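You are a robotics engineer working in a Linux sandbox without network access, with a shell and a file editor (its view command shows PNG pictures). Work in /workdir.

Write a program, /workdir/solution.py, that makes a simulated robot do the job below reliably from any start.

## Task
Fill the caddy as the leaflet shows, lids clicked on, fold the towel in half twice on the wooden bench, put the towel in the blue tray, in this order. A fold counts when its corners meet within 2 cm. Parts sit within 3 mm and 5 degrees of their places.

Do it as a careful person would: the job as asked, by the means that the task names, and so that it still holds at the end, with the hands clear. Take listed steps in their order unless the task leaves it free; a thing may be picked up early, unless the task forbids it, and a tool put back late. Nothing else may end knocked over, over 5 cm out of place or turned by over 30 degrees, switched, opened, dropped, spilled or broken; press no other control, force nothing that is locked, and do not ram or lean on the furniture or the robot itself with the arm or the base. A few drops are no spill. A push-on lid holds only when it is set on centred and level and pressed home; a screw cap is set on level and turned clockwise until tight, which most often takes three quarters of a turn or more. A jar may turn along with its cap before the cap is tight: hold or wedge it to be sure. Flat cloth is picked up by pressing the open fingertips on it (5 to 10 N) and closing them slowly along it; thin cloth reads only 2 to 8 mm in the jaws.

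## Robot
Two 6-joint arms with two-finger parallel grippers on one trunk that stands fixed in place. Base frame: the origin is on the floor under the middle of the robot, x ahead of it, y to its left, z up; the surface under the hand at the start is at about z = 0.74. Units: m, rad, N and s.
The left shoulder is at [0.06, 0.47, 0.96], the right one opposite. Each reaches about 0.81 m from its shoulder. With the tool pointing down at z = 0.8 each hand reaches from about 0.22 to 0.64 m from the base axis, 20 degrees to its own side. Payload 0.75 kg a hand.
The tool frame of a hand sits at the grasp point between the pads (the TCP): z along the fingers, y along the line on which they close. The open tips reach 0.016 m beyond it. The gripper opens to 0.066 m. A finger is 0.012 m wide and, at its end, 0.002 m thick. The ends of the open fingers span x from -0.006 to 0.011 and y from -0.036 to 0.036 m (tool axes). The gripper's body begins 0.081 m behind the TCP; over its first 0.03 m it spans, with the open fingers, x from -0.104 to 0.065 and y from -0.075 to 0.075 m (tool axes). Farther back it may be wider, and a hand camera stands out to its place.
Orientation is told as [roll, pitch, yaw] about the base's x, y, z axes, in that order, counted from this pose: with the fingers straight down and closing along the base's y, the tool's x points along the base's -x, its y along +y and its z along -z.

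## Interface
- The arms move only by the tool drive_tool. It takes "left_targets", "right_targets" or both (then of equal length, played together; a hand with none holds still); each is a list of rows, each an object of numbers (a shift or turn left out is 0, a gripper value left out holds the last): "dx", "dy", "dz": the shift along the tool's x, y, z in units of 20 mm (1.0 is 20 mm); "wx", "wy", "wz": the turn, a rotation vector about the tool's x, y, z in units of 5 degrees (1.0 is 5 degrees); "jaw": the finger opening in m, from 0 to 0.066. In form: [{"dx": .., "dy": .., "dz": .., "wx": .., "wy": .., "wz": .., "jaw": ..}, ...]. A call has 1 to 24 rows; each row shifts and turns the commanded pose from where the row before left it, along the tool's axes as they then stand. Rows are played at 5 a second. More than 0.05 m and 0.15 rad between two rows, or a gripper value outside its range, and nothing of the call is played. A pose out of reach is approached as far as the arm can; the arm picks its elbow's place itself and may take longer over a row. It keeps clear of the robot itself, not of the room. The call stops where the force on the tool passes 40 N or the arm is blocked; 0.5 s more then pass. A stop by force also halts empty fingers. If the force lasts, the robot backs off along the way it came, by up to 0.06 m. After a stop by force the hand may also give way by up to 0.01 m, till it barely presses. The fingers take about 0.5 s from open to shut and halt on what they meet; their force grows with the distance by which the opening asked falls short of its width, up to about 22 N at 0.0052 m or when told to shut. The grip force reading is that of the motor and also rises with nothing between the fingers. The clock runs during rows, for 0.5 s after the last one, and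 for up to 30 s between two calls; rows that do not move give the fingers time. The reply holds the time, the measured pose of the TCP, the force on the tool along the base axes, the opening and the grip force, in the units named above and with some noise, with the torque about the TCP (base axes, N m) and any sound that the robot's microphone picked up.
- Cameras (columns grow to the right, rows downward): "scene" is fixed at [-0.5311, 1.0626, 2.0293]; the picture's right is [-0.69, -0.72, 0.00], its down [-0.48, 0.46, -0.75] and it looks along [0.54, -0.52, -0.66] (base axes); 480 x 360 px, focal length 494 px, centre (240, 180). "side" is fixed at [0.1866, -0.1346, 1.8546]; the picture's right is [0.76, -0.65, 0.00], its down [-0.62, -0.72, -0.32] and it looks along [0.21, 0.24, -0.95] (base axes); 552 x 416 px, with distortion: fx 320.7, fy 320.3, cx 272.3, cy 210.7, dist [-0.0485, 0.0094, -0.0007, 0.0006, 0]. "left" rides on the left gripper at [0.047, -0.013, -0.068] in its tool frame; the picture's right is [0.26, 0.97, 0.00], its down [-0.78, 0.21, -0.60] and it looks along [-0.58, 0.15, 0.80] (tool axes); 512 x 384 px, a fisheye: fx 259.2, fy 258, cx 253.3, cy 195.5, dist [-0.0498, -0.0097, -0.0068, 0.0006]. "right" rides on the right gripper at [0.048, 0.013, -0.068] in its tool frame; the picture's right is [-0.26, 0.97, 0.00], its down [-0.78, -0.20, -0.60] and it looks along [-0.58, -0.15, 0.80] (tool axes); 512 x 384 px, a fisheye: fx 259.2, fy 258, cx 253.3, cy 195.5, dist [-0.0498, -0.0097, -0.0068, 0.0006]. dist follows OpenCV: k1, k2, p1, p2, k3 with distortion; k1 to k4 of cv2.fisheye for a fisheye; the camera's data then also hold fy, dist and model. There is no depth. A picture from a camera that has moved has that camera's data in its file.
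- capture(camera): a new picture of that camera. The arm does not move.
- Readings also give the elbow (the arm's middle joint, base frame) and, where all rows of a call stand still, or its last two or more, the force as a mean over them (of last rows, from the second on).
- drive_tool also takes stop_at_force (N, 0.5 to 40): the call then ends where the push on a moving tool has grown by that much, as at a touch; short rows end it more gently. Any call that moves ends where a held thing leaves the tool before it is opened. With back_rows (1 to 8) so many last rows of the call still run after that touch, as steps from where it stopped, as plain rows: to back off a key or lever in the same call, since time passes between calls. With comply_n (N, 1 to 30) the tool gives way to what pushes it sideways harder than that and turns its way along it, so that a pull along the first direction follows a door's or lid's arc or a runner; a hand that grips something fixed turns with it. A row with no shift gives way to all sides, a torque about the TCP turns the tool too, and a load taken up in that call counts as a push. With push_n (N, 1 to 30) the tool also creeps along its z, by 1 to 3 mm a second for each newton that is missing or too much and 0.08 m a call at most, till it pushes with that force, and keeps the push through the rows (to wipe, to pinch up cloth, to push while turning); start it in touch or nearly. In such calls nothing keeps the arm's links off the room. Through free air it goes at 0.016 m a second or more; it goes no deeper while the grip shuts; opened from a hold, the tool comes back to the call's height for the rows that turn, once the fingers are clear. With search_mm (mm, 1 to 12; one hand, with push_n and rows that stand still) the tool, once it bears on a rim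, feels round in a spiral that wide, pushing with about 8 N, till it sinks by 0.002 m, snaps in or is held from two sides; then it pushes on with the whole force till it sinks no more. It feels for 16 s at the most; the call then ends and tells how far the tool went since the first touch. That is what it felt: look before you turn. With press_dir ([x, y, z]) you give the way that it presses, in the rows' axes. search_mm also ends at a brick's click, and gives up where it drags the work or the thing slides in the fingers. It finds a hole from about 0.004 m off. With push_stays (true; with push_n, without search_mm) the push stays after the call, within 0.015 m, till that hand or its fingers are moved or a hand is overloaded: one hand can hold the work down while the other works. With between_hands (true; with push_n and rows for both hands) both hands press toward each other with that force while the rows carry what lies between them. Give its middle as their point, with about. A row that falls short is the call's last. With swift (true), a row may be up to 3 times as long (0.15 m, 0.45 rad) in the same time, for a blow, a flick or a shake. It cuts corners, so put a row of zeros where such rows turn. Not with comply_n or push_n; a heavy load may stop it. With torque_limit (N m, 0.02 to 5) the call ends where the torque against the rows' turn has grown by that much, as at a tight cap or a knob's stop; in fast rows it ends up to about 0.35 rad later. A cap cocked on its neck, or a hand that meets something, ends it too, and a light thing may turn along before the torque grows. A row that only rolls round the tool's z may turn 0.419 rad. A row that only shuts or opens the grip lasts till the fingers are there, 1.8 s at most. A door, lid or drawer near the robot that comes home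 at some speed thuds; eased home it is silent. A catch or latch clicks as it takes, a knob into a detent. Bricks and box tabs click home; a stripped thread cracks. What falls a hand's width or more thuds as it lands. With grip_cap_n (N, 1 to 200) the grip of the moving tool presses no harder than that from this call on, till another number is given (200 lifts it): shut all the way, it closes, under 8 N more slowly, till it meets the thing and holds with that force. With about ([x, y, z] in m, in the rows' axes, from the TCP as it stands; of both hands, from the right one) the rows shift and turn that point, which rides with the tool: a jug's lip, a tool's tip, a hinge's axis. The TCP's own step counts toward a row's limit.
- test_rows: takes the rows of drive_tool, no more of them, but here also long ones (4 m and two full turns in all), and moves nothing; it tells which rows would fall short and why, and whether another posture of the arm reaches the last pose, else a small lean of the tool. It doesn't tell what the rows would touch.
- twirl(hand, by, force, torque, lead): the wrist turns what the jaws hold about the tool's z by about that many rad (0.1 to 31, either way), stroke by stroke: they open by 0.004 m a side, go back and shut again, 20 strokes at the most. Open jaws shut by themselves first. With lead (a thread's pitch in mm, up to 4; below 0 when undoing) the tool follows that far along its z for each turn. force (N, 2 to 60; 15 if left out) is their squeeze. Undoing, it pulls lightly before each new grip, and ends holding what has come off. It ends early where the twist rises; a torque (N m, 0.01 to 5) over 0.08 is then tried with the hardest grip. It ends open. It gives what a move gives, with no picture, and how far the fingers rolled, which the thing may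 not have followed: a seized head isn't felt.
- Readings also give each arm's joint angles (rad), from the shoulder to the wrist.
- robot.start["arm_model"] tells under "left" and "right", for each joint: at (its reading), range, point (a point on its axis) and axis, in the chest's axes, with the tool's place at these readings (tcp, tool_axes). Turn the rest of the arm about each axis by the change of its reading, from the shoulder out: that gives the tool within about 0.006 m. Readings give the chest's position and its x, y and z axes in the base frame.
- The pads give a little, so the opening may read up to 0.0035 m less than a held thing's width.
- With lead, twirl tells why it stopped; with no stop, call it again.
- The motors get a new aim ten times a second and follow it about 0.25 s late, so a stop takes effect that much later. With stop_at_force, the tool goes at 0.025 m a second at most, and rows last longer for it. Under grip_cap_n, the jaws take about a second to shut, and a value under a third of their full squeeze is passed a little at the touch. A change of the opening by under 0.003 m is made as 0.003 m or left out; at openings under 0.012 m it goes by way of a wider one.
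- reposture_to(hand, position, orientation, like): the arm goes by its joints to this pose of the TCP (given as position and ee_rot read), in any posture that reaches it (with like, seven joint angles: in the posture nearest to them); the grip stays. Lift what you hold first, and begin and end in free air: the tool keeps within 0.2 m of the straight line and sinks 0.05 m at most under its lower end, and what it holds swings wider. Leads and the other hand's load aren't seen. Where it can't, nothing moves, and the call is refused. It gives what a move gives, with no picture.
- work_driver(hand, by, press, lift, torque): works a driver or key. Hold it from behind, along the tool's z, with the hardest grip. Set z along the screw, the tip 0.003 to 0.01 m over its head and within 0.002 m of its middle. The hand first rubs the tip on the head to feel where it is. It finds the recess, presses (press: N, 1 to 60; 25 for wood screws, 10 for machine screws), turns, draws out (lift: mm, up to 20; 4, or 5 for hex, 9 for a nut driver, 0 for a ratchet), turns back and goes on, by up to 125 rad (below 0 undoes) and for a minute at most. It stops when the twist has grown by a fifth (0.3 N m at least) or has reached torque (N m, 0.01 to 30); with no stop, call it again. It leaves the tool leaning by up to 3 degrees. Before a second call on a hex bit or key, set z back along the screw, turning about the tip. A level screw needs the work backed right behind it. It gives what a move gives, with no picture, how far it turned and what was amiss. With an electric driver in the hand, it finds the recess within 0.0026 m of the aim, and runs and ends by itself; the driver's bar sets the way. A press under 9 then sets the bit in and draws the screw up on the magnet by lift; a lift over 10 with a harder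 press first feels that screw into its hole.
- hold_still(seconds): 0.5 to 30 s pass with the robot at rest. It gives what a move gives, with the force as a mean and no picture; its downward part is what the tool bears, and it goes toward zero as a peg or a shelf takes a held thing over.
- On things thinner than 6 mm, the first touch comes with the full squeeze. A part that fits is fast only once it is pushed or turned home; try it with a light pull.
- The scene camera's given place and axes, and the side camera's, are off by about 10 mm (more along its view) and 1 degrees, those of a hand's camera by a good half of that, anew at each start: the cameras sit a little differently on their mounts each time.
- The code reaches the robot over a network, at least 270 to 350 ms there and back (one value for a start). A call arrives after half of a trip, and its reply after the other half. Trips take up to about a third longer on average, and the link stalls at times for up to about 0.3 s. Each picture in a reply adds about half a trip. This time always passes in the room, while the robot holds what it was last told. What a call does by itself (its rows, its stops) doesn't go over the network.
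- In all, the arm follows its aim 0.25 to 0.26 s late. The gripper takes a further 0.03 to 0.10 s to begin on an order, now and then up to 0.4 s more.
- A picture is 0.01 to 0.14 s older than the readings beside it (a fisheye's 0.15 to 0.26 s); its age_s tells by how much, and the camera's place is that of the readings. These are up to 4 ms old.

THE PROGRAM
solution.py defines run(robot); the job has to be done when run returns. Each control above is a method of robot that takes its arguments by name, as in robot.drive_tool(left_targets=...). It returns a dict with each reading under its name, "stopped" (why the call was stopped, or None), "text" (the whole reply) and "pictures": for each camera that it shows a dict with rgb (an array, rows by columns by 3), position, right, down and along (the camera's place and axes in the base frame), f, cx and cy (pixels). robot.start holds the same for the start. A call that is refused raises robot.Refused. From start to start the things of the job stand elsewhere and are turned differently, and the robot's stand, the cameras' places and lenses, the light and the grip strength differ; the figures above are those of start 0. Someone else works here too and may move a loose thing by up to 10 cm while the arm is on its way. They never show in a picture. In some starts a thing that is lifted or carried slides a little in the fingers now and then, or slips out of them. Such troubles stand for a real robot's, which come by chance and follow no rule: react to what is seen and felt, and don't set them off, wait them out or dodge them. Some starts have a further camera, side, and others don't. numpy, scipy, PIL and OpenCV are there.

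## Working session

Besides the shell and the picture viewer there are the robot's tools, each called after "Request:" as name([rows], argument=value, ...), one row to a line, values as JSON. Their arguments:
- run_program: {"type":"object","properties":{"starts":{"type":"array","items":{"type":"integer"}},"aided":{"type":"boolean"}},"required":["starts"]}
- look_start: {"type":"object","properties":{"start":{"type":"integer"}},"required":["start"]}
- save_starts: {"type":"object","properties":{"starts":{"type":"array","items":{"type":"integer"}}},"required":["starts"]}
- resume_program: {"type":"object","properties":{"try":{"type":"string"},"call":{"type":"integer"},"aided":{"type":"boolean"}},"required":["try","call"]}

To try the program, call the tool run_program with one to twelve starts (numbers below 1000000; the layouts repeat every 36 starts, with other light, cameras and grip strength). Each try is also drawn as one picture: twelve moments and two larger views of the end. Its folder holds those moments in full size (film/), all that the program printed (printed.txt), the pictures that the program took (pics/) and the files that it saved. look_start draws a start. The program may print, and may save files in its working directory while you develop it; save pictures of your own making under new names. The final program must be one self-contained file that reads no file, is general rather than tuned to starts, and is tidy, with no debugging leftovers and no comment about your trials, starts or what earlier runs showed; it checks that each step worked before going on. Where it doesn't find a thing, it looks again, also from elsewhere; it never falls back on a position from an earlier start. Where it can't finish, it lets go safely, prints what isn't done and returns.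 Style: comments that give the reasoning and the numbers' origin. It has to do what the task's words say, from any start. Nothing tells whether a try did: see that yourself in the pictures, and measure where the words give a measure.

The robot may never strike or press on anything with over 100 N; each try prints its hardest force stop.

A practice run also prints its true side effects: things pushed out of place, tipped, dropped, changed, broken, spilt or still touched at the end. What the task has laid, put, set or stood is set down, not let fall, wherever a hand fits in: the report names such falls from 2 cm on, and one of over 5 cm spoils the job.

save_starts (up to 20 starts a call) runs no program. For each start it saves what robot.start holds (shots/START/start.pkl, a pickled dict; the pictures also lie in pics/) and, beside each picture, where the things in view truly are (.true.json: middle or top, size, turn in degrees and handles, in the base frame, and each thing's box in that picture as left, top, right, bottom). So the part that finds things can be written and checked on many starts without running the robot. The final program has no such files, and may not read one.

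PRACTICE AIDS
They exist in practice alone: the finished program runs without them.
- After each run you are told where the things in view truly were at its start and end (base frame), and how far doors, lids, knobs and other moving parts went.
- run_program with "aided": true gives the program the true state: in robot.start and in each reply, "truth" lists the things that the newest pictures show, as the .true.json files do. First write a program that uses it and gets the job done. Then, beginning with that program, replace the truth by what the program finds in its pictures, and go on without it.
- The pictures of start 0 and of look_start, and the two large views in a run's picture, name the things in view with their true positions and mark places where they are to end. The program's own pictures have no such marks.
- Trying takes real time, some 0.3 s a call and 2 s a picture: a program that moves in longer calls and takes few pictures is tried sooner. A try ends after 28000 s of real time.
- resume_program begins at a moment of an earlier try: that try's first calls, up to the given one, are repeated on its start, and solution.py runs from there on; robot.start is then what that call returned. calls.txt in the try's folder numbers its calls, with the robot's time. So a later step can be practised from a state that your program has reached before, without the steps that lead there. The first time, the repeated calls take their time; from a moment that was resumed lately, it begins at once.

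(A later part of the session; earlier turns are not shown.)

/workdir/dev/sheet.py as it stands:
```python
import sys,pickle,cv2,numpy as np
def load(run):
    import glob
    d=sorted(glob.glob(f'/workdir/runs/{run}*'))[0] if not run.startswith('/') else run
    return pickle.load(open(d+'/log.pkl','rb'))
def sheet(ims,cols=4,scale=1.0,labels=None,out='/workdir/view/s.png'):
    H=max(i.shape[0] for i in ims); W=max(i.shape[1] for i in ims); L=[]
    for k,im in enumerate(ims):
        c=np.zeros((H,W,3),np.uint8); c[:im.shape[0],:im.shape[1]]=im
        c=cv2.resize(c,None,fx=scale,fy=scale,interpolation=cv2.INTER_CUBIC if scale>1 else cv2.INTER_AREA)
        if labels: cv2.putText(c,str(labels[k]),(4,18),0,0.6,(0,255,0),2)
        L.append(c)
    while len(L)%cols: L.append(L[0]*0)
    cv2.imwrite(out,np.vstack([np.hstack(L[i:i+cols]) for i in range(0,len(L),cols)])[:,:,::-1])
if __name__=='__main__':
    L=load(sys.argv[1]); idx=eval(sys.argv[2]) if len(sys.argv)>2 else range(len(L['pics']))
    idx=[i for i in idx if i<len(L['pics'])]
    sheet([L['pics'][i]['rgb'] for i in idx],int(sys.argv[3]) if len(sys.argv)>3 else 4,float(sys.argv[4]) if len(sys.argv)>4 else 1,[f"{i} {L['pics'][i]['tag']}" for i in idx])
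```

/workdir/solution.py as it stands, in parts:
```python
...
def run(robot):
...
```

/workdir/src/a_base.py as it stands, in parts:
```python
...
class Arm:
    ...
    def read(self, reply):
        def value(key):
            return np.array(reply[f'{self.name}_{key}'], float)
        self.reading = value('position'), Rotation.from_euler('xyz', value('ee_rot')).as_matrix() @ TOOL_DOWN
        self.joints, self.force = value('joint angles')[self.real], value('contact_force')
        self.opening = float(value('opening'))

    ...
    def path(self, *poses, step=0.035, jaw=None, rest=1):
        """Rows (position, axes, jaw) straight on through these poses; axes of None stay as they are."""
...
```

```bash
cd /workdir; cat src/b_calib.py src/e_clothsee.py; cat dev/cl.py dev/rp.py; ls runs | tail -15
```

```text
# ---------------------------------------------------------------- calibration on the bench's edges

# The bench top measures 0.68 by 1.30 m and stands square to the robot, its middle within 0.1 m of the place below.
BENCH_HALF = np.array([0.34, 0.65, 0])
BENCH_MIDDLE = np.array([0.56, 0.03, BENCH_Z])
OUTWARD = np.array([[-1.0, 0, 0], [0, 1, 0], [0, -1, 0]])    # its back edge lies in shadow


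def bench_edges(view):
    """For each edge of the bench that the view shows: its outward way and pixels along it."""
    wood = grow(grow(view.is_wood(), -2), 2)
    inner = np.argwhere(grow(wood, -2))[::23, ::-1]
    rim = np.argwhere(wood & ~grow(wood, -1) & ~grow(view.hidden, 4))[:, ::-1]
    rim = rim[(rim > 5).all(1) & (rim < np.array(wood.shape[::-1]) - 6).all(1)]
    rim, inner = (pixels[view.camera.rays(pixels)[:, 2] < -0.3] for pixels in (rim, inner))
    rim_rays, inner_rays, places = view.camera.rays(rim), view.camera.rays(inner), view.camera.on_plane(rim)
    slack = 0.11 + 0.4 * np.linalg.norm(places - view.camera.position, axis=1) ** 2   # 6 degrees, seen aslant
    smooth = cv2.GaussianBlur(view.rgb.astype(np.float32), (0, 0), 0.8)
    pick = np.random.default_rng(0)
    for outward in OUTWARD:
        near = np.flatnonzero(np.abs((places - BENCH_MIDDLE) @ outward - BENCH_HALF @ np.abs(outward)) < slack)
        if len(near) < 60:
            continue
        # A straight edge and the camera span a plane. Try those through pairs of rim pixels: the bench's
        # edge runs about the right way, has many rim pixels on it and next to no wood beyond it.
        normals = unit(np.cross(*rim_rays[pick.choice(near, (2, 800))]))
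        normals *= np.sign(normals @ outward)[:, None]
        square = unit(normals * [1, 1, 0]) @ outward > math.cos(16 * DEG)
        on = np.abs(normals @ rim_rays[near].T) < 0.005
        score = on.sum(1) * square * ((normals @ inner_rays.T > 0.01).mean(1) < 0.01)
        if score.max() < 60:
            continue
        chosen = near[on[np.argmax(score)]]
        chosen = chosen[np.argsort(places[chosen] @ np.cross(outward, UP))]
        chosen = chosen[np.linspace(0, len(chosen) - 1, 16).astype(int)]
        # The mask ends a little early, as colours blur: go on to the steepest change.
        across = unit(view.camera.project(view.camera.position + rim_rays[chosen] + normals[np.argmax(score)] * 0.01)
                      - rim[chosen])
        steps = np.arange(-2, 4.6, 0.25)
        profile = sample(smooth, rim[chosen, None] + across[:, None] * steps[:, None])
        change = np.linalg.norm(profile[:, 4:] - profile[:, :-4], axis=-1)
        yield outward, rim[chosen] + across * steps[2:-2][np.argmax(change, 1), None]


def calibrate(views):
    """Finds each arm's wrist error from views of the bench's edges. Returns the bench's middle."""
    arms = list(dict.fromkeys(view.arm for view in views))
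    whose = [arms.index(view.arm) for view in views]
    seen = [(i, outward, ray) for i, view in enumerate(views)
            for outward, pixels in bench_edges(view) for ray in view.arm.mount.rays(pixels)]
    index, outward, rays = (np.array(column) for column in zip(*seen))
    spins = np.array([view.arm.wrist_axes(view.joints) for view in views])
    positions, readings = (np.array([view.reading[k] for view in views]) for k in (0, 1))
    mounts = np.array([view.arm.mount.position for view in views])
    size = 2 + 6 * len(arms)

    # The unknowns count in their expected sizes: the bench's place 0.1 m, wrist offsets 3 degrees,
    # the mount's turn 0.5 degrees, and a single view's own error 0.6 degrees and 2 mm.
    def unpack(x):
        per_arm, per_view = x[2:size].reshape(-1, 6), x[size:].reshape(-1, 6)
        return (BENCH_MIDDLE + np.r_[x[:2], 0] * 0.1, per_arm[:, :3] * 3 * DEG, per_arm[:, 3:] * 0.5 * DEG,
                per_view[:, :3] * 0.6 * DEG, per_view[:, 3:] * 0.002)

    def tool_turns(wrists, strays):
        first, second, third = (turns(spins[:, k] * wrists[whose, k, None]) for k in range(3))
        return turns(strays) @ first @ second @ third @ readings

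    def residuals(x):
        middle, wrists, twists, strays, shifts = unpack(x)
        axes = tool_turns(wrists, strays)
        eyes = (positions + shifts + np.einsum('nij,nj->ni', axes, mounts))[index]
        gap = ((middle - eyes) * outward).sum(1) + np.abs(outward) @ BENCH_HALF
        normals = unit(outward * (eyes[:, 2:] - BENCH_Z) + UP * gap[:, None])
        miss = np.einsum('nij,nj,ni->n', (axes @ turns(twists)[whose])[index], rays, normals) / 0.004
        return np.r_[x, miss / (1 + (miss / limit) ** 2) ** 0.45]

    x = np.zeros(size + 6 * len(views))
    for limit in (30, 6, 2):    # pixels; ever less weight for what lies far off
        x = least_squares(residuals, x, method='lm', ftol=1e-3).x
    middle, wrists, twists, strays, _ = unpack(x)
    for arm, wrist, twist in zip(arms, wrists, twists):
        arm.wrist_error, arm.mount = wrist, arm.mount.moved(twist=twist)
        arm.wood = np.median([view.wood for view in views if view.arm is arm], 0)
    for view, axes in zip(views, tool_turns(wrists, strays)):
        view.place(axes)
    calibrate.debug = x[size:].reshape(-1, 6), residuals(x)[len(x):], index, outward, twists
    return middle


# ---------------------------------------------------------------- seeing the towel and the tray

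TOWEL = np.array([0.32, 0.46])      # spread out, along x and y
TRAY = np.array([0.286, 0.216])     # outside of its rim
TRAY_RIM, TRAY_FLOOR = 0.77, 0.745


class Patch:
    """A level rectangle: its middle, the bearing of its first side, and its size."""

    def __init__(self, middle, bearing, size):
        self.middle, self.bearing, self.size = middle, bearing, np.array(size)
        self.ways = np.array([along(bearing), along(bearing + 90 * DEG)])

    def grid(self, step):
        first, second = (np.arange(-round(side / step / 2), round(side / step / 2) + 1) * step for side in self.size)
        return self.middle + first[:, None, None] * self.ways[0] + second[:, None] * self.ways[1]


def tray_evidence(view):
    """1 where the view shows the tray's blue, -1 elsewhere."""
    return np.where((view.tint[..., 0] < -0.36) & (view.tint[..., 1] > 0.6), 1.0, -1.0)


def cloth_evidence(view):
    """1 where the view shows cloth, whose white and red are both bluer than wood; -1 on wood or the tray."""
    red, blue, light = np.moveaxis(view.tint, -1, 0)
    evidence = np.where(light > -1.1, np.clip((blue - 0.17) / 0.1, -1, 1), 0)
    return np.where(tray_evidence(view) > 0, -1, evidence)


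def find_patch(views, evidence, guess, slack, swing):
    """The rectangle near the guess that is best filled with the evidence and best framed by its lack."""
    step, frame = 0.003, 5
    images = [evidence(view) for view in views]
    inner = tuple(np.round(guess.size[::-1] / step).astype(int) // 2 * 2 + 1)
    outer = tuple(side + 2 * frame for side in inner)
    best = None
    for bearing in guess.bearing + np.arange(-swing, swing + 1e-6, 1.5 * DEG):
        points = Patch(guess.middle, bearing, guess.size + 2 * (slack + frame * step)).grid(step)
        votes = np.clip(sum(view.at(points, image) for view, image in zip(views, images)), -1, 1)
        inside, whole = (cv2.boxFilter(votes, -1, box, normalize=False, borderType=cv2.BORDER_CONSTANT)
                         for box in (inner, outer))
        filled = inside / np.prod(inner)
        score = filled - 0.5 * (whole - inside) / (np.prod(outer) - np.prod(inner))
        cell = np.unravel_index(np.argmax(score), score.shape)
        if best is None or score[cell] > best[0]:
            best = score[cell], filled[cell], Patch(points[cell], bearing, guess.size)
    return best[2] if best[1] > 0.45 else None


def cloth_end(view, point, way, expected, slack=0.035):
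    """How far the cloth reaches from the point along that way; None unless its edge shows against the ground."""
    reach = np.arange(expected - slack, expected + slack, 0.001)
    points = point + reach[:, None, None] * way + np.linspace(-0.012, 0.012, 9)[:, None] * np.cross(UP, way)
    profile = view.at(points, cloth_evidence(view)).mean(1)
    drop = np.convolve(profile, np.repeat([-1, 1], 8) / 16, 'valid')     # over 8 mm on either side
    if drop.max() < 0.6:
        return None
    return reach[np.argmax(drop) + 8] - 0.0005


def halfway(view, point, way, length):
    """The point moved along that way to halfway between the cloth's two edges; None if neither shows."""
    ahead, behind = (cloth_end(view, point, sign * way, length / 2) for sign in (1, -1))
    shifts = [sign * (end - length / 2) for sign, end in ((1, ahead), (-1, behind)) if end is not None]
    return point + way * np.mean(shifts) if shifts else None


def same_spot(far_view, point, near_view):
    """Where the near view shows the bit of cloth that the far view shows at this point, by its checks.

    The checks repeat every 40 mm, so the search stays within 16 mm.
    """
    span, size = 16, 0.11
    pattern = []
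    for view, side in ((far_view, size), (near_view, size + span / 500)):
        points = Patch(point, 0.0, (side, side)).grid(0.001)
        cloth = view.at(points, cloth_evidence(view)) > 0.5
        if cloth.mean() < 0.15:
            return None
        red = np.minimum(view.at(points, view.tint[..., 0]), 0.35)
        pattern.append(np.where(cloth, red - red[cloth].mean(), 0).astype(np.float32))
    match = cv2.matchTemplate(pattern[1], pattern[0], cv2.TM_CCORR_NORMED)
    cell = np.array(np.unravel_index(np.argmax(match), match.shape))
    same_spot.debug = match.max(), cell - span
    if match.max() < 0.25 or np.abs(cell - span).max() == span:
        return None
    return point + np.r_[cell - span, 0] / 1000


def cloth_corner(view, corner, first, second, slack=0.035):
    """The cloth's corner near this one, from its two edges, whose outward ways are given; None if one is hidden."""
    for _ in range(2):
        for way, other in ((first, second), (second, first)):
            end = cloth_end(view, corner - other * 0.035, way, 0.0, slack)
            if end is None:
                return None
            corner = corner + way * end
    return corner
import sys,re,glob,numpy as np
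# compact cloth log: corners relative to corner 0
for d in sorted(glob.glob(f'/workdir/runs/{sys.argv[1]}*'),key=lambda d:int(re.search(r'start(\d+)',d)[1])):
    print('==',d.split('/')[-1])
    for l in open(d+'/out.txt'):
        m=re.match(r'\[(\d+)\] (.*) corners (\[\[.*\]\]) top (\S+) open (\S+)',l)
        if m and re.search(sys.argv[2],m[2]):
            C=np.array(eval(m[3])); sp=max(np.linalg.norm(a-b) for a in C for b in C)
            if sp<150: print(f'  {m[2]:8s}',C[0].tolist(),*[(c-C[0]).tolist() for c in C[1:]],'spread',int(sp),'top',m[4])
            else: print(f'  {m[2]:8s}',C[0].tolist(),(C[1]-C[0]).tolist(),C[3].tolist(),(C[2]-C[3]).tolist(),'top',m[4])
        elif len(sys.argv)>3 and re.search(sys.argv[3],l): print('    ',re.sub(r' +',' ',re.sub(r' p=\[.*?\]| eR=\[.*?\]| t=\S+','',l))[:150].strip())
# replay helpers: build arms and views from a saved log
import sys; sys.path[:0]=['/workdir/src','/workdir/dev']
from sheet import *
import numpy as np, glob
np.set_printoptions(precision=4, suppress=True, linewidth=200)
G={}
for f in sorted(glob.glob('/workdir/src/[a-z]_*.py')): exec(compile(open(f).read(),f,'exec'),G)
globals().update({k:v for k,v in G.items() if not k.startswith('__')})
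def arms_of(L): return {h:Arm(h,L['start']) for h in SIDE}
def view_of(arms,p):
    a=arms[p['cam']]; a.read(p['reading']); v=View(a,p); v.truth=p.get('truth'); v.tag=p.get('tag'); return v
def th(T,name): return [t for t in T if t['name']==name]
def rect(v,x0=0.1,x1=0.9,y0=-0.7,y1=0.75,res=0.002,z=0.74,img=None,cam=None):
    X,Y=np.meshgrid(np.arange(x1,x0,-res),np.arange(y1,y0,-res),indexing='ij')
    uv=(cam or v.camera).project(np.dstack([X,Y,X*0+z])); return sample(v.rgb if img is None else img,uv,cv2.BORDER_CONSTANT)
020_start54
020_start60
020_start93
021_start18
021_start21
021_start23
021_start26
021_start27
021_start30
021_start47
021_start61
021_start64
021_start67
021_start68
021_start69
```

```bash
cd /workdir; python dev/cl.py 021 'fold|tray|across' 'variant|FAILED|static R|NONE|STOP|short|(two|four) jaw|trail' | cut -c1-220
```

```text
== 021_start18
     variant 0.037 0.05 0.055
  fold 1   [495, -223, 741] [9, 5, 0] [512, 236, 741] [0, 6, 1] top 0.757
     two jaw 0.0038
     static R [2. 6.]
  fold 2   [498, 10, 746] [11, 3, -1] [5, -4, -3] [5, -9, -5] spread 14 top 0.772
     four jaw 0.0032
     trail 0.17649999999975272
  across   [478, -272, 751] [9, 1, -2] [5, 1, -3] [6, 0, -5] spread 9 top 0.816
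  in tray  [478, -270, 751] [9, 1, -2] [5, 0, -3] [6, -1, -5] spread 9 top 0.8
== 021_start21
     variant 0.037 0.05 0.055
  fold 1   [436, -188, 742] [6, 14, 1] [460, 272, 741] [0, 11, 1] top 0.768
     two jaw 0.0028
     static R [1. 8.]
  fold 2   [438, 43, 750] [-48, -32, -7] [4, 6, -8] [4, -5, -9] spread 64 top 0.773
     four jaw 0.0046
     trail 0.18449999999975597
  across   [460, -236, 755] [-44, -27, -7] [-6, 24, -1] [-6, 18, -9] spread 63 top 0.816
  in tray  [460, -235, 754] [-44, -28, -6] [-6, 23, -1] [-6, 17, -8] spread 63 top 0.79
== 021_start23
     variant 0.037 0.05 0.055
  fold 1   [442, -181, 742] [12, 8, -1] [455, 280, 741] [-1, -1, 2] top 0.758
     two jaw 0.0041
     static R [1. 2.]
  fold 2   [446, 43, 746] [9, 11, 0] [8, -3, -3] [9, -3, -5] spread 14 top 0.775
     four jaw 0.003
     trail 0.17555474823656725
  across   [476, -240, 751] [4, 14, 0] [0, 5, -3] [1, 10, -5] spread 14 top 0.815
  in tray  [477, -237, 751] [3, 14, 0] [-1, 4, -3] [1, 9, -5] spread 14 top 0.791
== 021_start26
     variant 0.037 0.05 0.055
  fold 1   [433, -197, 742] [19, 7, -1] [463, 263, 741] [0, 9, 1] top 0.757
     two jaw 0.0094
     FAILED 0.0094
== 021_start27
     variant 0.037 0.05 0.055
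  fold 1   [421, -229, 741] [15, 5, 0] [443, 231, 741] [7, 6, 2] top 0.766
     two jaw 0.0099
     FAILED 0.0099
== 021_start30
     variant 0.037 0.05 0.055
  fold 1   [432, -184, 742] [11, 5, -1] [455, 276, 741] [2, 5, 1] top 0.756
     two jaw 0.0041
     static R [ 6. -2.]
  fold 2   [435, 48, 746] [11, 4, 0] [10, -3, -4] [8, -8, -5] spread 13 top 0.771
     four jaw 0.003
     trail 0.178554748236571
  across   [450, -230, 751] [3, 10, 0] [3, 8, -4] [1, 9, -5] spread 10 top 0.812
  in tray  [449, -222, 751] [3, 10, -2] [3, 8, -4] [1, 9, -5] spread 10 top 0.788
== 021_start47
     variant 0.037 0.05 0.045
  fold 1   [445, -171, 742] [11, 6, -1] [453, 290, 741] [3, 6, 1] top 0.756
     two jaw 0.0037
     static R [ 6. 10.]
  fold 2   [462, 100, 747] [11, 8, 0] [5, -3, -4] [2, -8, -6] spread 19 top 0.778
     four jaw 0.0032
     trail 0.1445292729959583
  across   [456, -190, 779] [3, 13, -4] [-4, 6, -13] [-8, 5, -15] spread 17 top 0.805
  in tray  [456, -190, 778] [3, 13, -4] [-4, 6, -12] [-8, 5, -15] spread 17 top 0.786
== 021_start61
     variant 0.037 0.05 0.045
== 021_start64
     variant 0.037 0.05 0.045
  fold 1   [486, -230, 742] [11, 5, -1] [506, 229, 741] [0, 6, 2] top 0.757
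     two jaw 0.004
     static R [5. 7.]
  fold 2   [499, 44, 746] [12, 1, 0] [3, -5, -4] [3, -11, -5] spread 15 top 0.771
     four jaw 0.0086
     trail 0.1594999999997538
  across   [514, -264, 780] [4, 3, 4] [-4, 3, -5] [-3, 2, -12] spread 17 top 0.805
  in tray  [514, -263, 780] [4, 2, 4] [-4, 2, -6] [-3, 1, -13] spread 18 top 0.784
== 021_start67
     variant 0.037 0.05 0.045
  fold 1   [426, -192, 741] [9, 7, 1] [456, 268, 741] [0, 7, 1] top 0.757
     two jaw 0.0042
     static R [5. 2.]
== 021_start68
     variant 0.037 0.05 0.045
== 021_start69
     variant 0.037 0.05 0.045
  fold 1   [445, -176, 742] [12, 8, -1] [448, 284, 741] [-1, 7, 1] top 0.756
     two jaw 0.0038
     static R [3. 5.]
  fold 2   [441, 44, 746] [11, 6, 1] [9, 0, -4] [10, -6, -5] spread 13 top 0.775
     four jaw 0.0036
     trail 0.18649999999975694
  across   [468, -239, 752] [5, 8, -1] [0, 5, -4] [0, 4, -6] spread 9 top 0.814
  in tray  [468, -235, 752] [5, 7, -2] [1, 4, -4] [1, 3, -6] spread 8 top 0.795
```

```bash
cd /workdir; for s in 61 68 67; do echo == $s; tail -8 runs/021_start$s/out.txt | cut -c1-250; tail -12 runs/021_start$s/printed.txt | cut -c1-200; done; cat > dev/q1.py <<'E'
import pickle,sys,numpy as np
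np.set_printoptions(precision=3, suppress=True, linewidth=200)
L=pickle.load(open(f'/workdir/runs/{sys.argv[1]}/log.pkl','rb'))
for i,c in list(enumerate(L['log']))[-int(sys.argv[2]):]:
    r=c['reply']
    print(i+1,c['name'],{k:(len(v) if isinstance(v,list) else v) for k,v in c['kw'].items()},r.get('stopped'))
    if 'left_position' in r:
        for h in ('left','right'):
            print('   ',h,r[h+'_position'],r[h+'_ee_rot'],r[h+'_joint angles'])
E
python dev/q1.py 021_start61 3; python dev/q1.py 021_start67 3
```

```text
== 61
bench [0.5592 0.047  0.74  ] [array([-3.8, -0.9, -3.2]), array([ 0.6,  0. , -2.6])]
[10] start corners [[303, -157, 741], [619, -169, 741], [640, 291, 741], [325, 298, 754]] top 0.754 open 1.0 d01 316 d23 315 d03 455 d12 460 
[19] t=25.4 touch l p=[0.4802 0.266  0.7566] e=[ 1.1 -1.   1.1] eR=[-0.2 -0.2 -0.2] F=[-4.9  2.5  8.5] jaw=0.037
[19] t=25.4 touch r p=[ 0.4599 -0.1261  0.7579] e=[-1.2  0.2  1.9] eR=[ 0.2 -0.1  0.1] F=[-1.8 -2.6 10.1] jaw=0.037
[21] t=31.8 shut l p=[0.4788 0.2662 0.7568] e=[-0.3 -0.8  0.2] eR=[-0.1  0.1 -0.2] F=[-3.4  3.   5.6] jaw=0.002
[21] t=31.8 shut r p=[ 0.4575 -0.1262  0.7577] e=[-3.6  0.1 -0.2] eR=[-0.   0.2  0.3] F=[-0.6 -1.3  6.8] jaw=0.002
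[25] ready corners [[519, -161, 778], [530, -159, 772], [531, 300, 777], [521, 295, 771]] top 0.933 open 0.11 d01 12 d23 12 d03 456 d12 459 
[27] laid corners [[444, -175, 741], [455, -169, 741], [461, 292, 742], [460, 287, 741]] top 0.775 open 0.52 d01 12 d23 5 d03 462 d12 461 
  File "/workdir/src/a_base.py", line 419, in play
    if self.call('drive_tool', **rows, **options)['stopped'] or 'out of reach' in self.text:
       ~~~~~~~~~^^^^^^^^^^^^^^^^^^^^^^^^^^^^^^^^^
  File "/workdir/src/a_base.py", line 405, in call
    reply = getattr(self.robot, control)(**arguments)
  File "<string>", line 13, in f
           ~~~~~~~~~~~~^^
Refused: row 1 steps farther than a row can; nothing moved
== 68
bench [0.5614 0.0494 0.74  ] [array([-1. , -2.7,  4.4]), array([ 2.3,  0.7, -1.4])]
[10] start corners [[286, -179, 741], [604, -183, 741], [611, 279, 741], [294, 282, 743]] top 0.743 open 1.0 d01 318 d23 317 d03 461 d12 462 
[19] t=25.8 touch l p=[0.4575 0.2513 0.7593] e=[ 1.9 -0.8  3.8] eR=[-0.2 -0.2  0. ] F=[-2.6  2.4 10.5] jaw=0.0372
[19] t=25.8 touch r p=[ 0.4437 -0.1429  0.7572] e=[-0.6 -0.2  1.2] eR=[0.  0.1 0.4] F=[ 1.5  2.1 12.2] jaw=0.037
[21] t=36.1 shut l p=[0.4571 0.2517 0.7593] e=[ 1.5 -0.4  0. ] eR=[-0.4 -0.1 -0.2] F=[ 4.5 -2.5  5.2] jaw=0.0022
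[21] t=36.1 shut r p=[ 0.4429 -0.1441  0.757 ] e=[-1.4 -1.4 -0.2] eR=[0.  0.1 0.2] F=[3.3 3.9 8.6] jaw=0.0026
[25] ready corners [[515, -179, 776], [526, -176, 770], [524, 284, 773], [515, 277, 768]] top 0.93 open 0.1 d01 12 d23 12 d03 456 d12 460 
[27] laid corners [[449, -187, 742], [460, -181, 741], [446, 280, 742], [446, 273, 741]] top 0.777 open 0.51 d01 12 d23 7 d03 460 d12 461 
  File "/workdir/src/a_base.py", line 419, in play
    if self.call('drive_tool', **rows, **options)['stopped'] or 'out of reach' in self.text:
       ~~~~~~~~~^^^^^^^^^^^^^^^^^^^^^^^^^^^^^^^^^
  File "/workdir/src/a_base.py", line 405, in call
    reply = getattr(self.robot, control)(**arguments)
  File "<string>", line 13, in f
           ~~~~~~~~~~~~^^
Refused: row 1 steps farther than a row can; nothing moved
== 67
[45] held corners [[408, -179, 755], [420, -179, 763], [456, 272, 742], [456, 266, 741]] top 0.781 open 0.5 d01 14 d23 6 d03 447 d12 452 
[48] up corners [[414, -262, 963], [423, -262, 963], [444, 57, 742], [444, 51, 741]] top 0.998 open 0.36 d01 9 d23 6 d03 384 d12 388 
static guess [ 5. -1.]
static L [-1. -1.]
[53] over corners [[415, -138, 891], [420, -139, 890], [444, 57, 742], [444, 51, 741]] top 0.927 open 0.29 d01 5 d23 6 d03 243 d12 246 
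static L now [-1. -1.]
static R [5. 2.]
[56] laid corners [[433, -8, 749], [439, -7, 750], [444, 58, 742], [444, 51, 741]] top 0.781 open 0.26 d01 6 d23 7 d03 60 d12 65 
  File "/workdir/src/a_base.py", line 419, in play
    if self.call('drive_tool', **rows, **options)['stopped'] or 'out of reach' in self.text:
       ~~~~~~~~~^^^^^^^^^^^^^^^^^^^^^^^^^^^^^^^^^
  File "/workdir/src/a_base.py", line 405, in call
    reply = getattr(self.robot, control)(**arguments)
  File "<string>", line 13, in f
           ~~~~~~~~~~~~^^
Refused: row 1 steps farther than a row can; nothing moved
29 capture {'camera': 'right'} None
30 drive_tool {'left_targets': 3, 'right_targets': 3} None
    left [0.3142, 0.2686, 0.7705] [0.431, 0.202, -1.349] [0.955, 0.401, 0.0, 2.251, -0.82, 0.675, 0.26]
    right [0.3088, -0.1294, 0.7772] [-0.424, -0.042, 1.571] [1.107, 0.48, 0.0, 2.014, -0.752, 0.541, 0.18]
31 drive_tool {'left_targets': 5, 'right_targets': 5} None
    left [0.2932, 0.2489, 0.816] [0.435, 0.218, -1.353] [1.049, 0.278, 0.0, 2.218, -0.67, 0.838, 0.152]
    right [0.2931, -0.1258, 0.8187] [-0.454, -0.004, 1.555] [1.171, 0.386, 0.0, 1.997, -0.682, 0.698, 0.134]
57 capture {'camera': 'right'} None
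58 drive_tool {'right_targets': 4} None
    left [0.3308, 0.301, 0.9797] [0.049, -0.075, -0.552] [0.592, -0.14, 0.0, 2.004, -0.056, 1.206, 0.059]
    right [0.3696, 0.0135, 0.772] [-0.031, -0.014, -0.105] [1.011, 1.058, 0.0, 0.798, -0.026, 1.311, 1.121]
59 drive_tool {'right_targets': 7} None
    left [0.3308, 0.3011, 0.9798] [0.049, -0.075, -0.552] [0.59, -0.14, 0.0, 2.004, -0.056, 1.206, 0.058]
    right [0.3719, 0.0671, 0.7618] [0.22, -0.12, -0.113] [1.051, 1.051, 0.0, 0.866, -0.024, 0.976, 1.162]
```

```bash
cd /workdir; cat > dev/fake.py <<'E'
# replays a logged try into the current code: python dev/fake.py RUN
import pickle,sys,os,numpy as np
class Fake:
    class Refused(Exception): pass
    def __init__(s,run):
        s.L=pickle.load(open(f'/workdir/runs/{run}/log.pkl','rb')); s.start=s.L['start']; s.n=0; s.pics={p['call']:p for p in s.L['pics']}
    def __getattr__(s,name):
        def f(**kw):
            if s.n>=len(s.L['log']): s.last=(name,kw); raise EOFError('end of log')
            c=s.L['log'][s.n]; s.n+=1
            assert c['name']==name,(s.n,c['name'],name)
            r=dict(c['reply'])
            if s.n in s.pics: r['pictures']={kw['camera']:s.pics[s.n]}
            return r
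        return f
E
cat > dev/q2.py <<'E'
import sys,os; sys.path.insert(0,'/workdir/dev')
from fake import *
run_=sys.argv[1]; os.makedirs('/tmp/r/'+run_,exist_ok=True); os.chdir('/tmp/r/'+run_)
exec(open('/workdir/solution.py').read())
F=Fake(run_); out=sys.stdout
old=Arm.learn_droop
def ld(self):
    old(self); print(F.n,self.name,np.degrees(self.droop).round(1),file=out) if F.n>len(F.L['log'])-4 else 0
Arm.learn_droop=ld
try: run(F)
except EOFError:
    for k,v in F.last[1].items():
        for r in v[:3]: print(k,{a:round(b,2) for a,b in r.items()},file=out)
E
python dev/q2.py 021_start61; python dev/q2.py 021_start67;  python dev/q2.py 021_start68
```

```text
31 left [ 0.2 -0.3  0.1 -0.6 -0.6  1. ]
31 right [ 0.5  0.6 -0.  -1.7 -0.8  3. ]
left_targets {'dx': 0.19, 'dy': 0.46, 'dz': -0.37, 'wx': 0.54, 'wy': 0.08, 'wz': -1.21, 'jaw': 0.07}
left_targets {'dx': 0.0, 'dy': 0.33, 'dz': -0.33, 'wx': 0.42, 'wy': 0.11, 'wz': -1.23, 'jaw': 0.07}
left_targets {'dx': -0.03, 'dy': 0.32, 'dz': -0.34, 'wx': 0.42, 'wy': 0.12, 'wz': -1.11, 'jaw': 0.07}
right_targets {'dx': -0.34, 'dy': -0.66, 'dz': -0.47, 'wx': -0.27, 'wy': 0.14, 'wz': 1.71, 'jaw': 0.07}
right_targets {'dx': -0.13, 'dy': -0.34, 'dz': -0.3, 'wx': -0.21, 'wy': 0.3, 'wz': 1.19, 'jaw': 0.07}
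right_targets {'dx': -0.16, 'dy': -0.31, 'dz': -0.3, 'wx': -0.21, 'wy': 0.3, 'wz': 1.19, 'jaw': 0.07}
59 right [ 0.2 -0.1 -0.5 -0.1 -1.3  0.7]
right_targets {'dx': -0.41, 'dy': 1.05, 'dz': -2.31, 'wx': -0.4, 'wy': -0.2, 'wz': 0.01, 'jaw': 0.03}
right_targets {'dx': -0.2, 'dy': 0.38, 'dz': -1.44, 'wx': 0.0, 'wy': -0.01, 'wz': 0.02, 'jaw': 0.03}
right_targets {'dx': 0.01, 'dy': -0.02, 'dz': 0.03, 'wx': 0.0, 'wy': 0.0, 'wz': -0.0, 'jaw': 0.03}
31 left [ 0.2 -0.2 -0.4 -0.4 -0.1  0.8]
31 right [-0.1  0.7  0.3 -1.8 -1.8  3. ]
left_targets {'dx': 0.1, 'dy': 0.42, 'dz': -0.38, 'wx': 0.56, 'wy': 0.07, 'wz': -1.19, 'jaw': 0.07}
left_targets {'dx': 0.07, 'dy': 0.34, 'dz': -0.32, 'wx': 0.45, 'wy': 0.08, 'wz': -1.23, 'jaw': 0.07}
left_targets {'dx': 0.03, 'dy': 0.33, 'dz': -0.33, 'wx': 0.45, 'wy': 0.08, 'wz': -1.11, 'jaw': 0.07}
right_targets {'dx': -0.3, 'dy': -0.87, 'dz': -0.45, 'wx': -0.2, 'wy': 0.08, 'wz': 1.83, 'jaw': 0.07}
right_targets {'dx': -0.13, 'dy': -0.36, 'dz': -0.28, 'wx': -0.18, 'wy': 0.3, 'wz': 1.21, 'jaw': 0.07}
right_targets {'dx': -0.16, 'dy': -0.34, 'dz': -0.29, 'wx': -0.18, 'wy': 0.29, 'wz': 1.21, 'jaw': 0.07}
```

```bash
cd /workdir; for s in 47 64; do grep -E "edge|trail|fold 2|tray|held|touch|shut|up c|over c|static" runs/021_start$s/out.txt | cut -c1-200 | tail -16; done; cat dev/sheet.py; cat dev/v3.py
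```

```text
[43] t=86.1 shut r p=[ 0.382  -0.1244  0.7631] e=[ 1.4 -3.8  1.1] eR=[-0.1 -0.3 -0.4] F=[-4.6 -8.2 13.3] jaw=0.0076
[45] held corners [[423, -164, 760], [436, -166, 757], [456, 287, 742], [453, 281, 741]] top 0.778 open 0.49 d01 13 d23 6 d03 446 d12 453 
[48] up corners [[426, -276, 970], [433, -281, 965], [468, 44, 742], [465, 39, 741]] top 0.99 open 0.35 d01 9 d23 5 d03 391 d12 395 
static guess [-5. 14.]
static L [5. 2.]
[53] over corners [[449, -154, 900], [456, -158, 897], [468, 44, 742], [465, 39, 741]] top 0.927 open 0.29 d01 8 d23 5 d03 250 d12 254 
static L now [5. 2.]
static R [ 6. 10.]
[62] fold 2 corners [[462, 100, 747], [473, 108, 747], [467, 97, 743], [464, 92, 741]] top 0.778 open 0.27 d01 13 d23 6 d03 10 d12 13 
edge -0.002499999999999974
[68] t=129.1 touch r p=[ 0.385  -0.1067  0.7633] e=[1.9 4.4 7.3] eR=[ 0.8 -0.5  0. ] F=[-6.9 -8.3 16.1] jaw=0.0444
[70] t=134.1 shut r p=[ 0.3882 -0.0929  0.7648] e=[ 3.7 -4.3  1.5] eR=[-0.5  0.1 -0.4] F=[-4.1 -7.1 14. ] jaw=0.0092
[72] held corners [[464, 105, 746], [472, 114, 747], [467, 102, 743], [464, 97, 741]] top 0.785 open 0.25 d01 12 d23 6 d03 9 d12 13 
trail 0.1445292729959583
[84] in tray corners [[456, -190, 778], [459, -177, 774], [452, -184, 766], [448, -185, 763]] top 0.786 open 0.26 d01 13 d23 5 d03 17 d12 12 
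tray [ 0.4123 -0.3171  0.77  ] [{'name': 'blue tray', 'top': [0.415, -0.315, 0.745], 'size': [0.206, 0.276], 'yaw': -90.0}, {'name': 'blue tray', 'centre': [0.415, -0.315, 0.755], 'size': [0.216, 0.28
[43] t=73.8 shut r p=[ 0.4213 -0.1825  0.7592] e=[ 1.9 -6.7  0.4] eR=[-0.5  0.5 -0.3] F=[-4.4 -6.3 13.9] jaw=0.0068
[45] held corners [[470, -220, 757], [483, -220, 759], [505, 231, 742], [506, 225, 741]] top 0.778 open 0.5 d01 13 d23 6 d03 446 d12 451 
[48] up corners [[467, -322, 968], [476, -324, 965], [498, 10, 742], [498, 4, 741]] top 0.992 open 0.36 d01 9 d23 6 d03 398 d12 402 
static guess [ 7. -1.]
static L [4. 2.]
[53] over corners [[475, -185, 895], [479, -189, 892], [498, 10, 742], [498, 4, 741]] top 0.934 open 0.29 d01 6 d23 6 d03 244 d12 249 
static L now [4. 2.]
static R [5. 7.]
[62] fold 2 corners [[499, 44, 746], [511, 45, 746], [502, 39, 742], [502, 33, 741]] top 0.771 open 0.27 d01 12 d23 6 d03 12 d12 11 
edge 0.004500000000000032
[68] t=116.6 touch r p=[ 0.4188 -0.1647  0.7595] e=[1.1 1.9 3.5] eR=[ 0.4 -0.2  0.2] F=[-4.4 -3.7 10.3] jaw=0.0446
[70] t=121.7 shut r p=[ 0.4244 -0.1477  0.7606] e=[ 6.  -3.6  1.1] eR=[-0.1  0.2 -0.4] F=[-4.5 -6.1 13.4] jaw=0.0104
[72] held corners [[501, 50, 746], [511, 53, 746], [502, 47, 742], [503, 40, 741]] top 0.783 open 0.24 d01 10 d23 7 d03 11 d12 11 
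trail 0.1594999999997538
[84] in tray corners [[514, -263, 780], [518, -261, 784], [510, -261, 774], [511, -262, 767]] top 0.784 open 0.24 d01 6 d23 7 d03 13 d12 12 
tray [ 0.46   -0.3674  0.77  ] [{'name': 'blue tray', 'top': [0.465, -0.365, 0.745], 'size': [0.206, 0.276], 'yaw': -90.0}, {'name': 'blue tray', 'centre': [0.465, -0.365, 0.755], 'size': [0.216, 0.28
import sys,pickle,cv2,numpy as np
def load(run):
    import glob
    d=sorted(glob.glob(f'/workdir/runs/{run}*'))[0] if not run.startswith('/') else run
    return pickle.load(open(d+'/log.pkl','rb'))
def sheet(ims,cols=4,scale=1.0,labels=None,out='/workdir/view/s.png'):
    H=max(i.shape[0] for i in ims); W=max(i.shape[1] for i in ims); L=[]
    for k,im in enumerate(ims):
        c=np.zeros((H,W,3),np.uint8); c[:im.shape[0],:im.shape[1]]=im
        c=cv2.resize(c,None,fx=scale,fy=scale,interpolation=cv2.INTER_CUBIC if scale>1 else cv2.INTER_AREA)
        if labels: cv2.putText(c,str(labels[k]),(4,18),0,0.6,(0,255,0),2)
        L.append(c)
    while len(L)%cols: L.append(L[0]*0)
    cv2.imwrite(out,np.vstack([np.hstack(L[i:i+cols]) for i in range(0,len(L),cols)])[:,:,::-1])
if __name__=='__main__':
    L=load(sys.argv[1]); idx=eval(sys.argv[2]) if len(sys.argv)>2 else range(len(L['pics']))
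    idx=[i for i in idx if i<len(L['pics'])]
    sheet([L['pics'][i]['rgb'] for i in idx],int(sys.argv[3]) if len(sys.argv)>3 else 4,float(sys.argv[4]) if len(sys.argv)>4 else 1,[f"{i} {L['pics'][i]['tag']}" for i in idx])
from rp import *
import re
# rows: starts; columns: the first picture for each regex (in order)
ims=[];lab=[]; cols=sys.argv[3].split(',')
for s in eval(sys.argv[2]):
    L=load(f'{sys.argv[1]}_start{s}'); P=[p for p in L['pics'] if p['cam'] in SIDE]; k=0
    for c in cols:
        m=[i for i in range(k,len(P)) if re.search(c,P[i]['tag']+' '+P[i]['cam'])]
        if m: k=m[0]+1; ims.append(P[m[0]]['rgb'][:300,40:472]); lab.append(f"{s} {P[m[0]]['tag']}")
        else: ims.append(np.zeros((300,432,3),np.uint8)); lab.append('')
sheet(ims,len(cols),float(sys.argv[4]),lab)
```

```bash
cd /workdir/dev; python v3.py 021 "[18,23,30,69]" "four|held right,across,laid,in tray" 0.8 2>&1 | tail -3; ls ../runs/021_start18 ../runs/021_start18/film
```

```text
../runs/021_start18:
calls.txt
film
film.png
log.pkl
out.txt
pics
printed.txt
solution.py

../runs/021_start18/film:
00_0s.png
01_13s.png
02_33s.png
03_48s.png
04_59s.png
05_76s.png
06_85s.png
07_101s.png
08_111s.png
09_128s.png
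10_140s.png
11_153s.png
```

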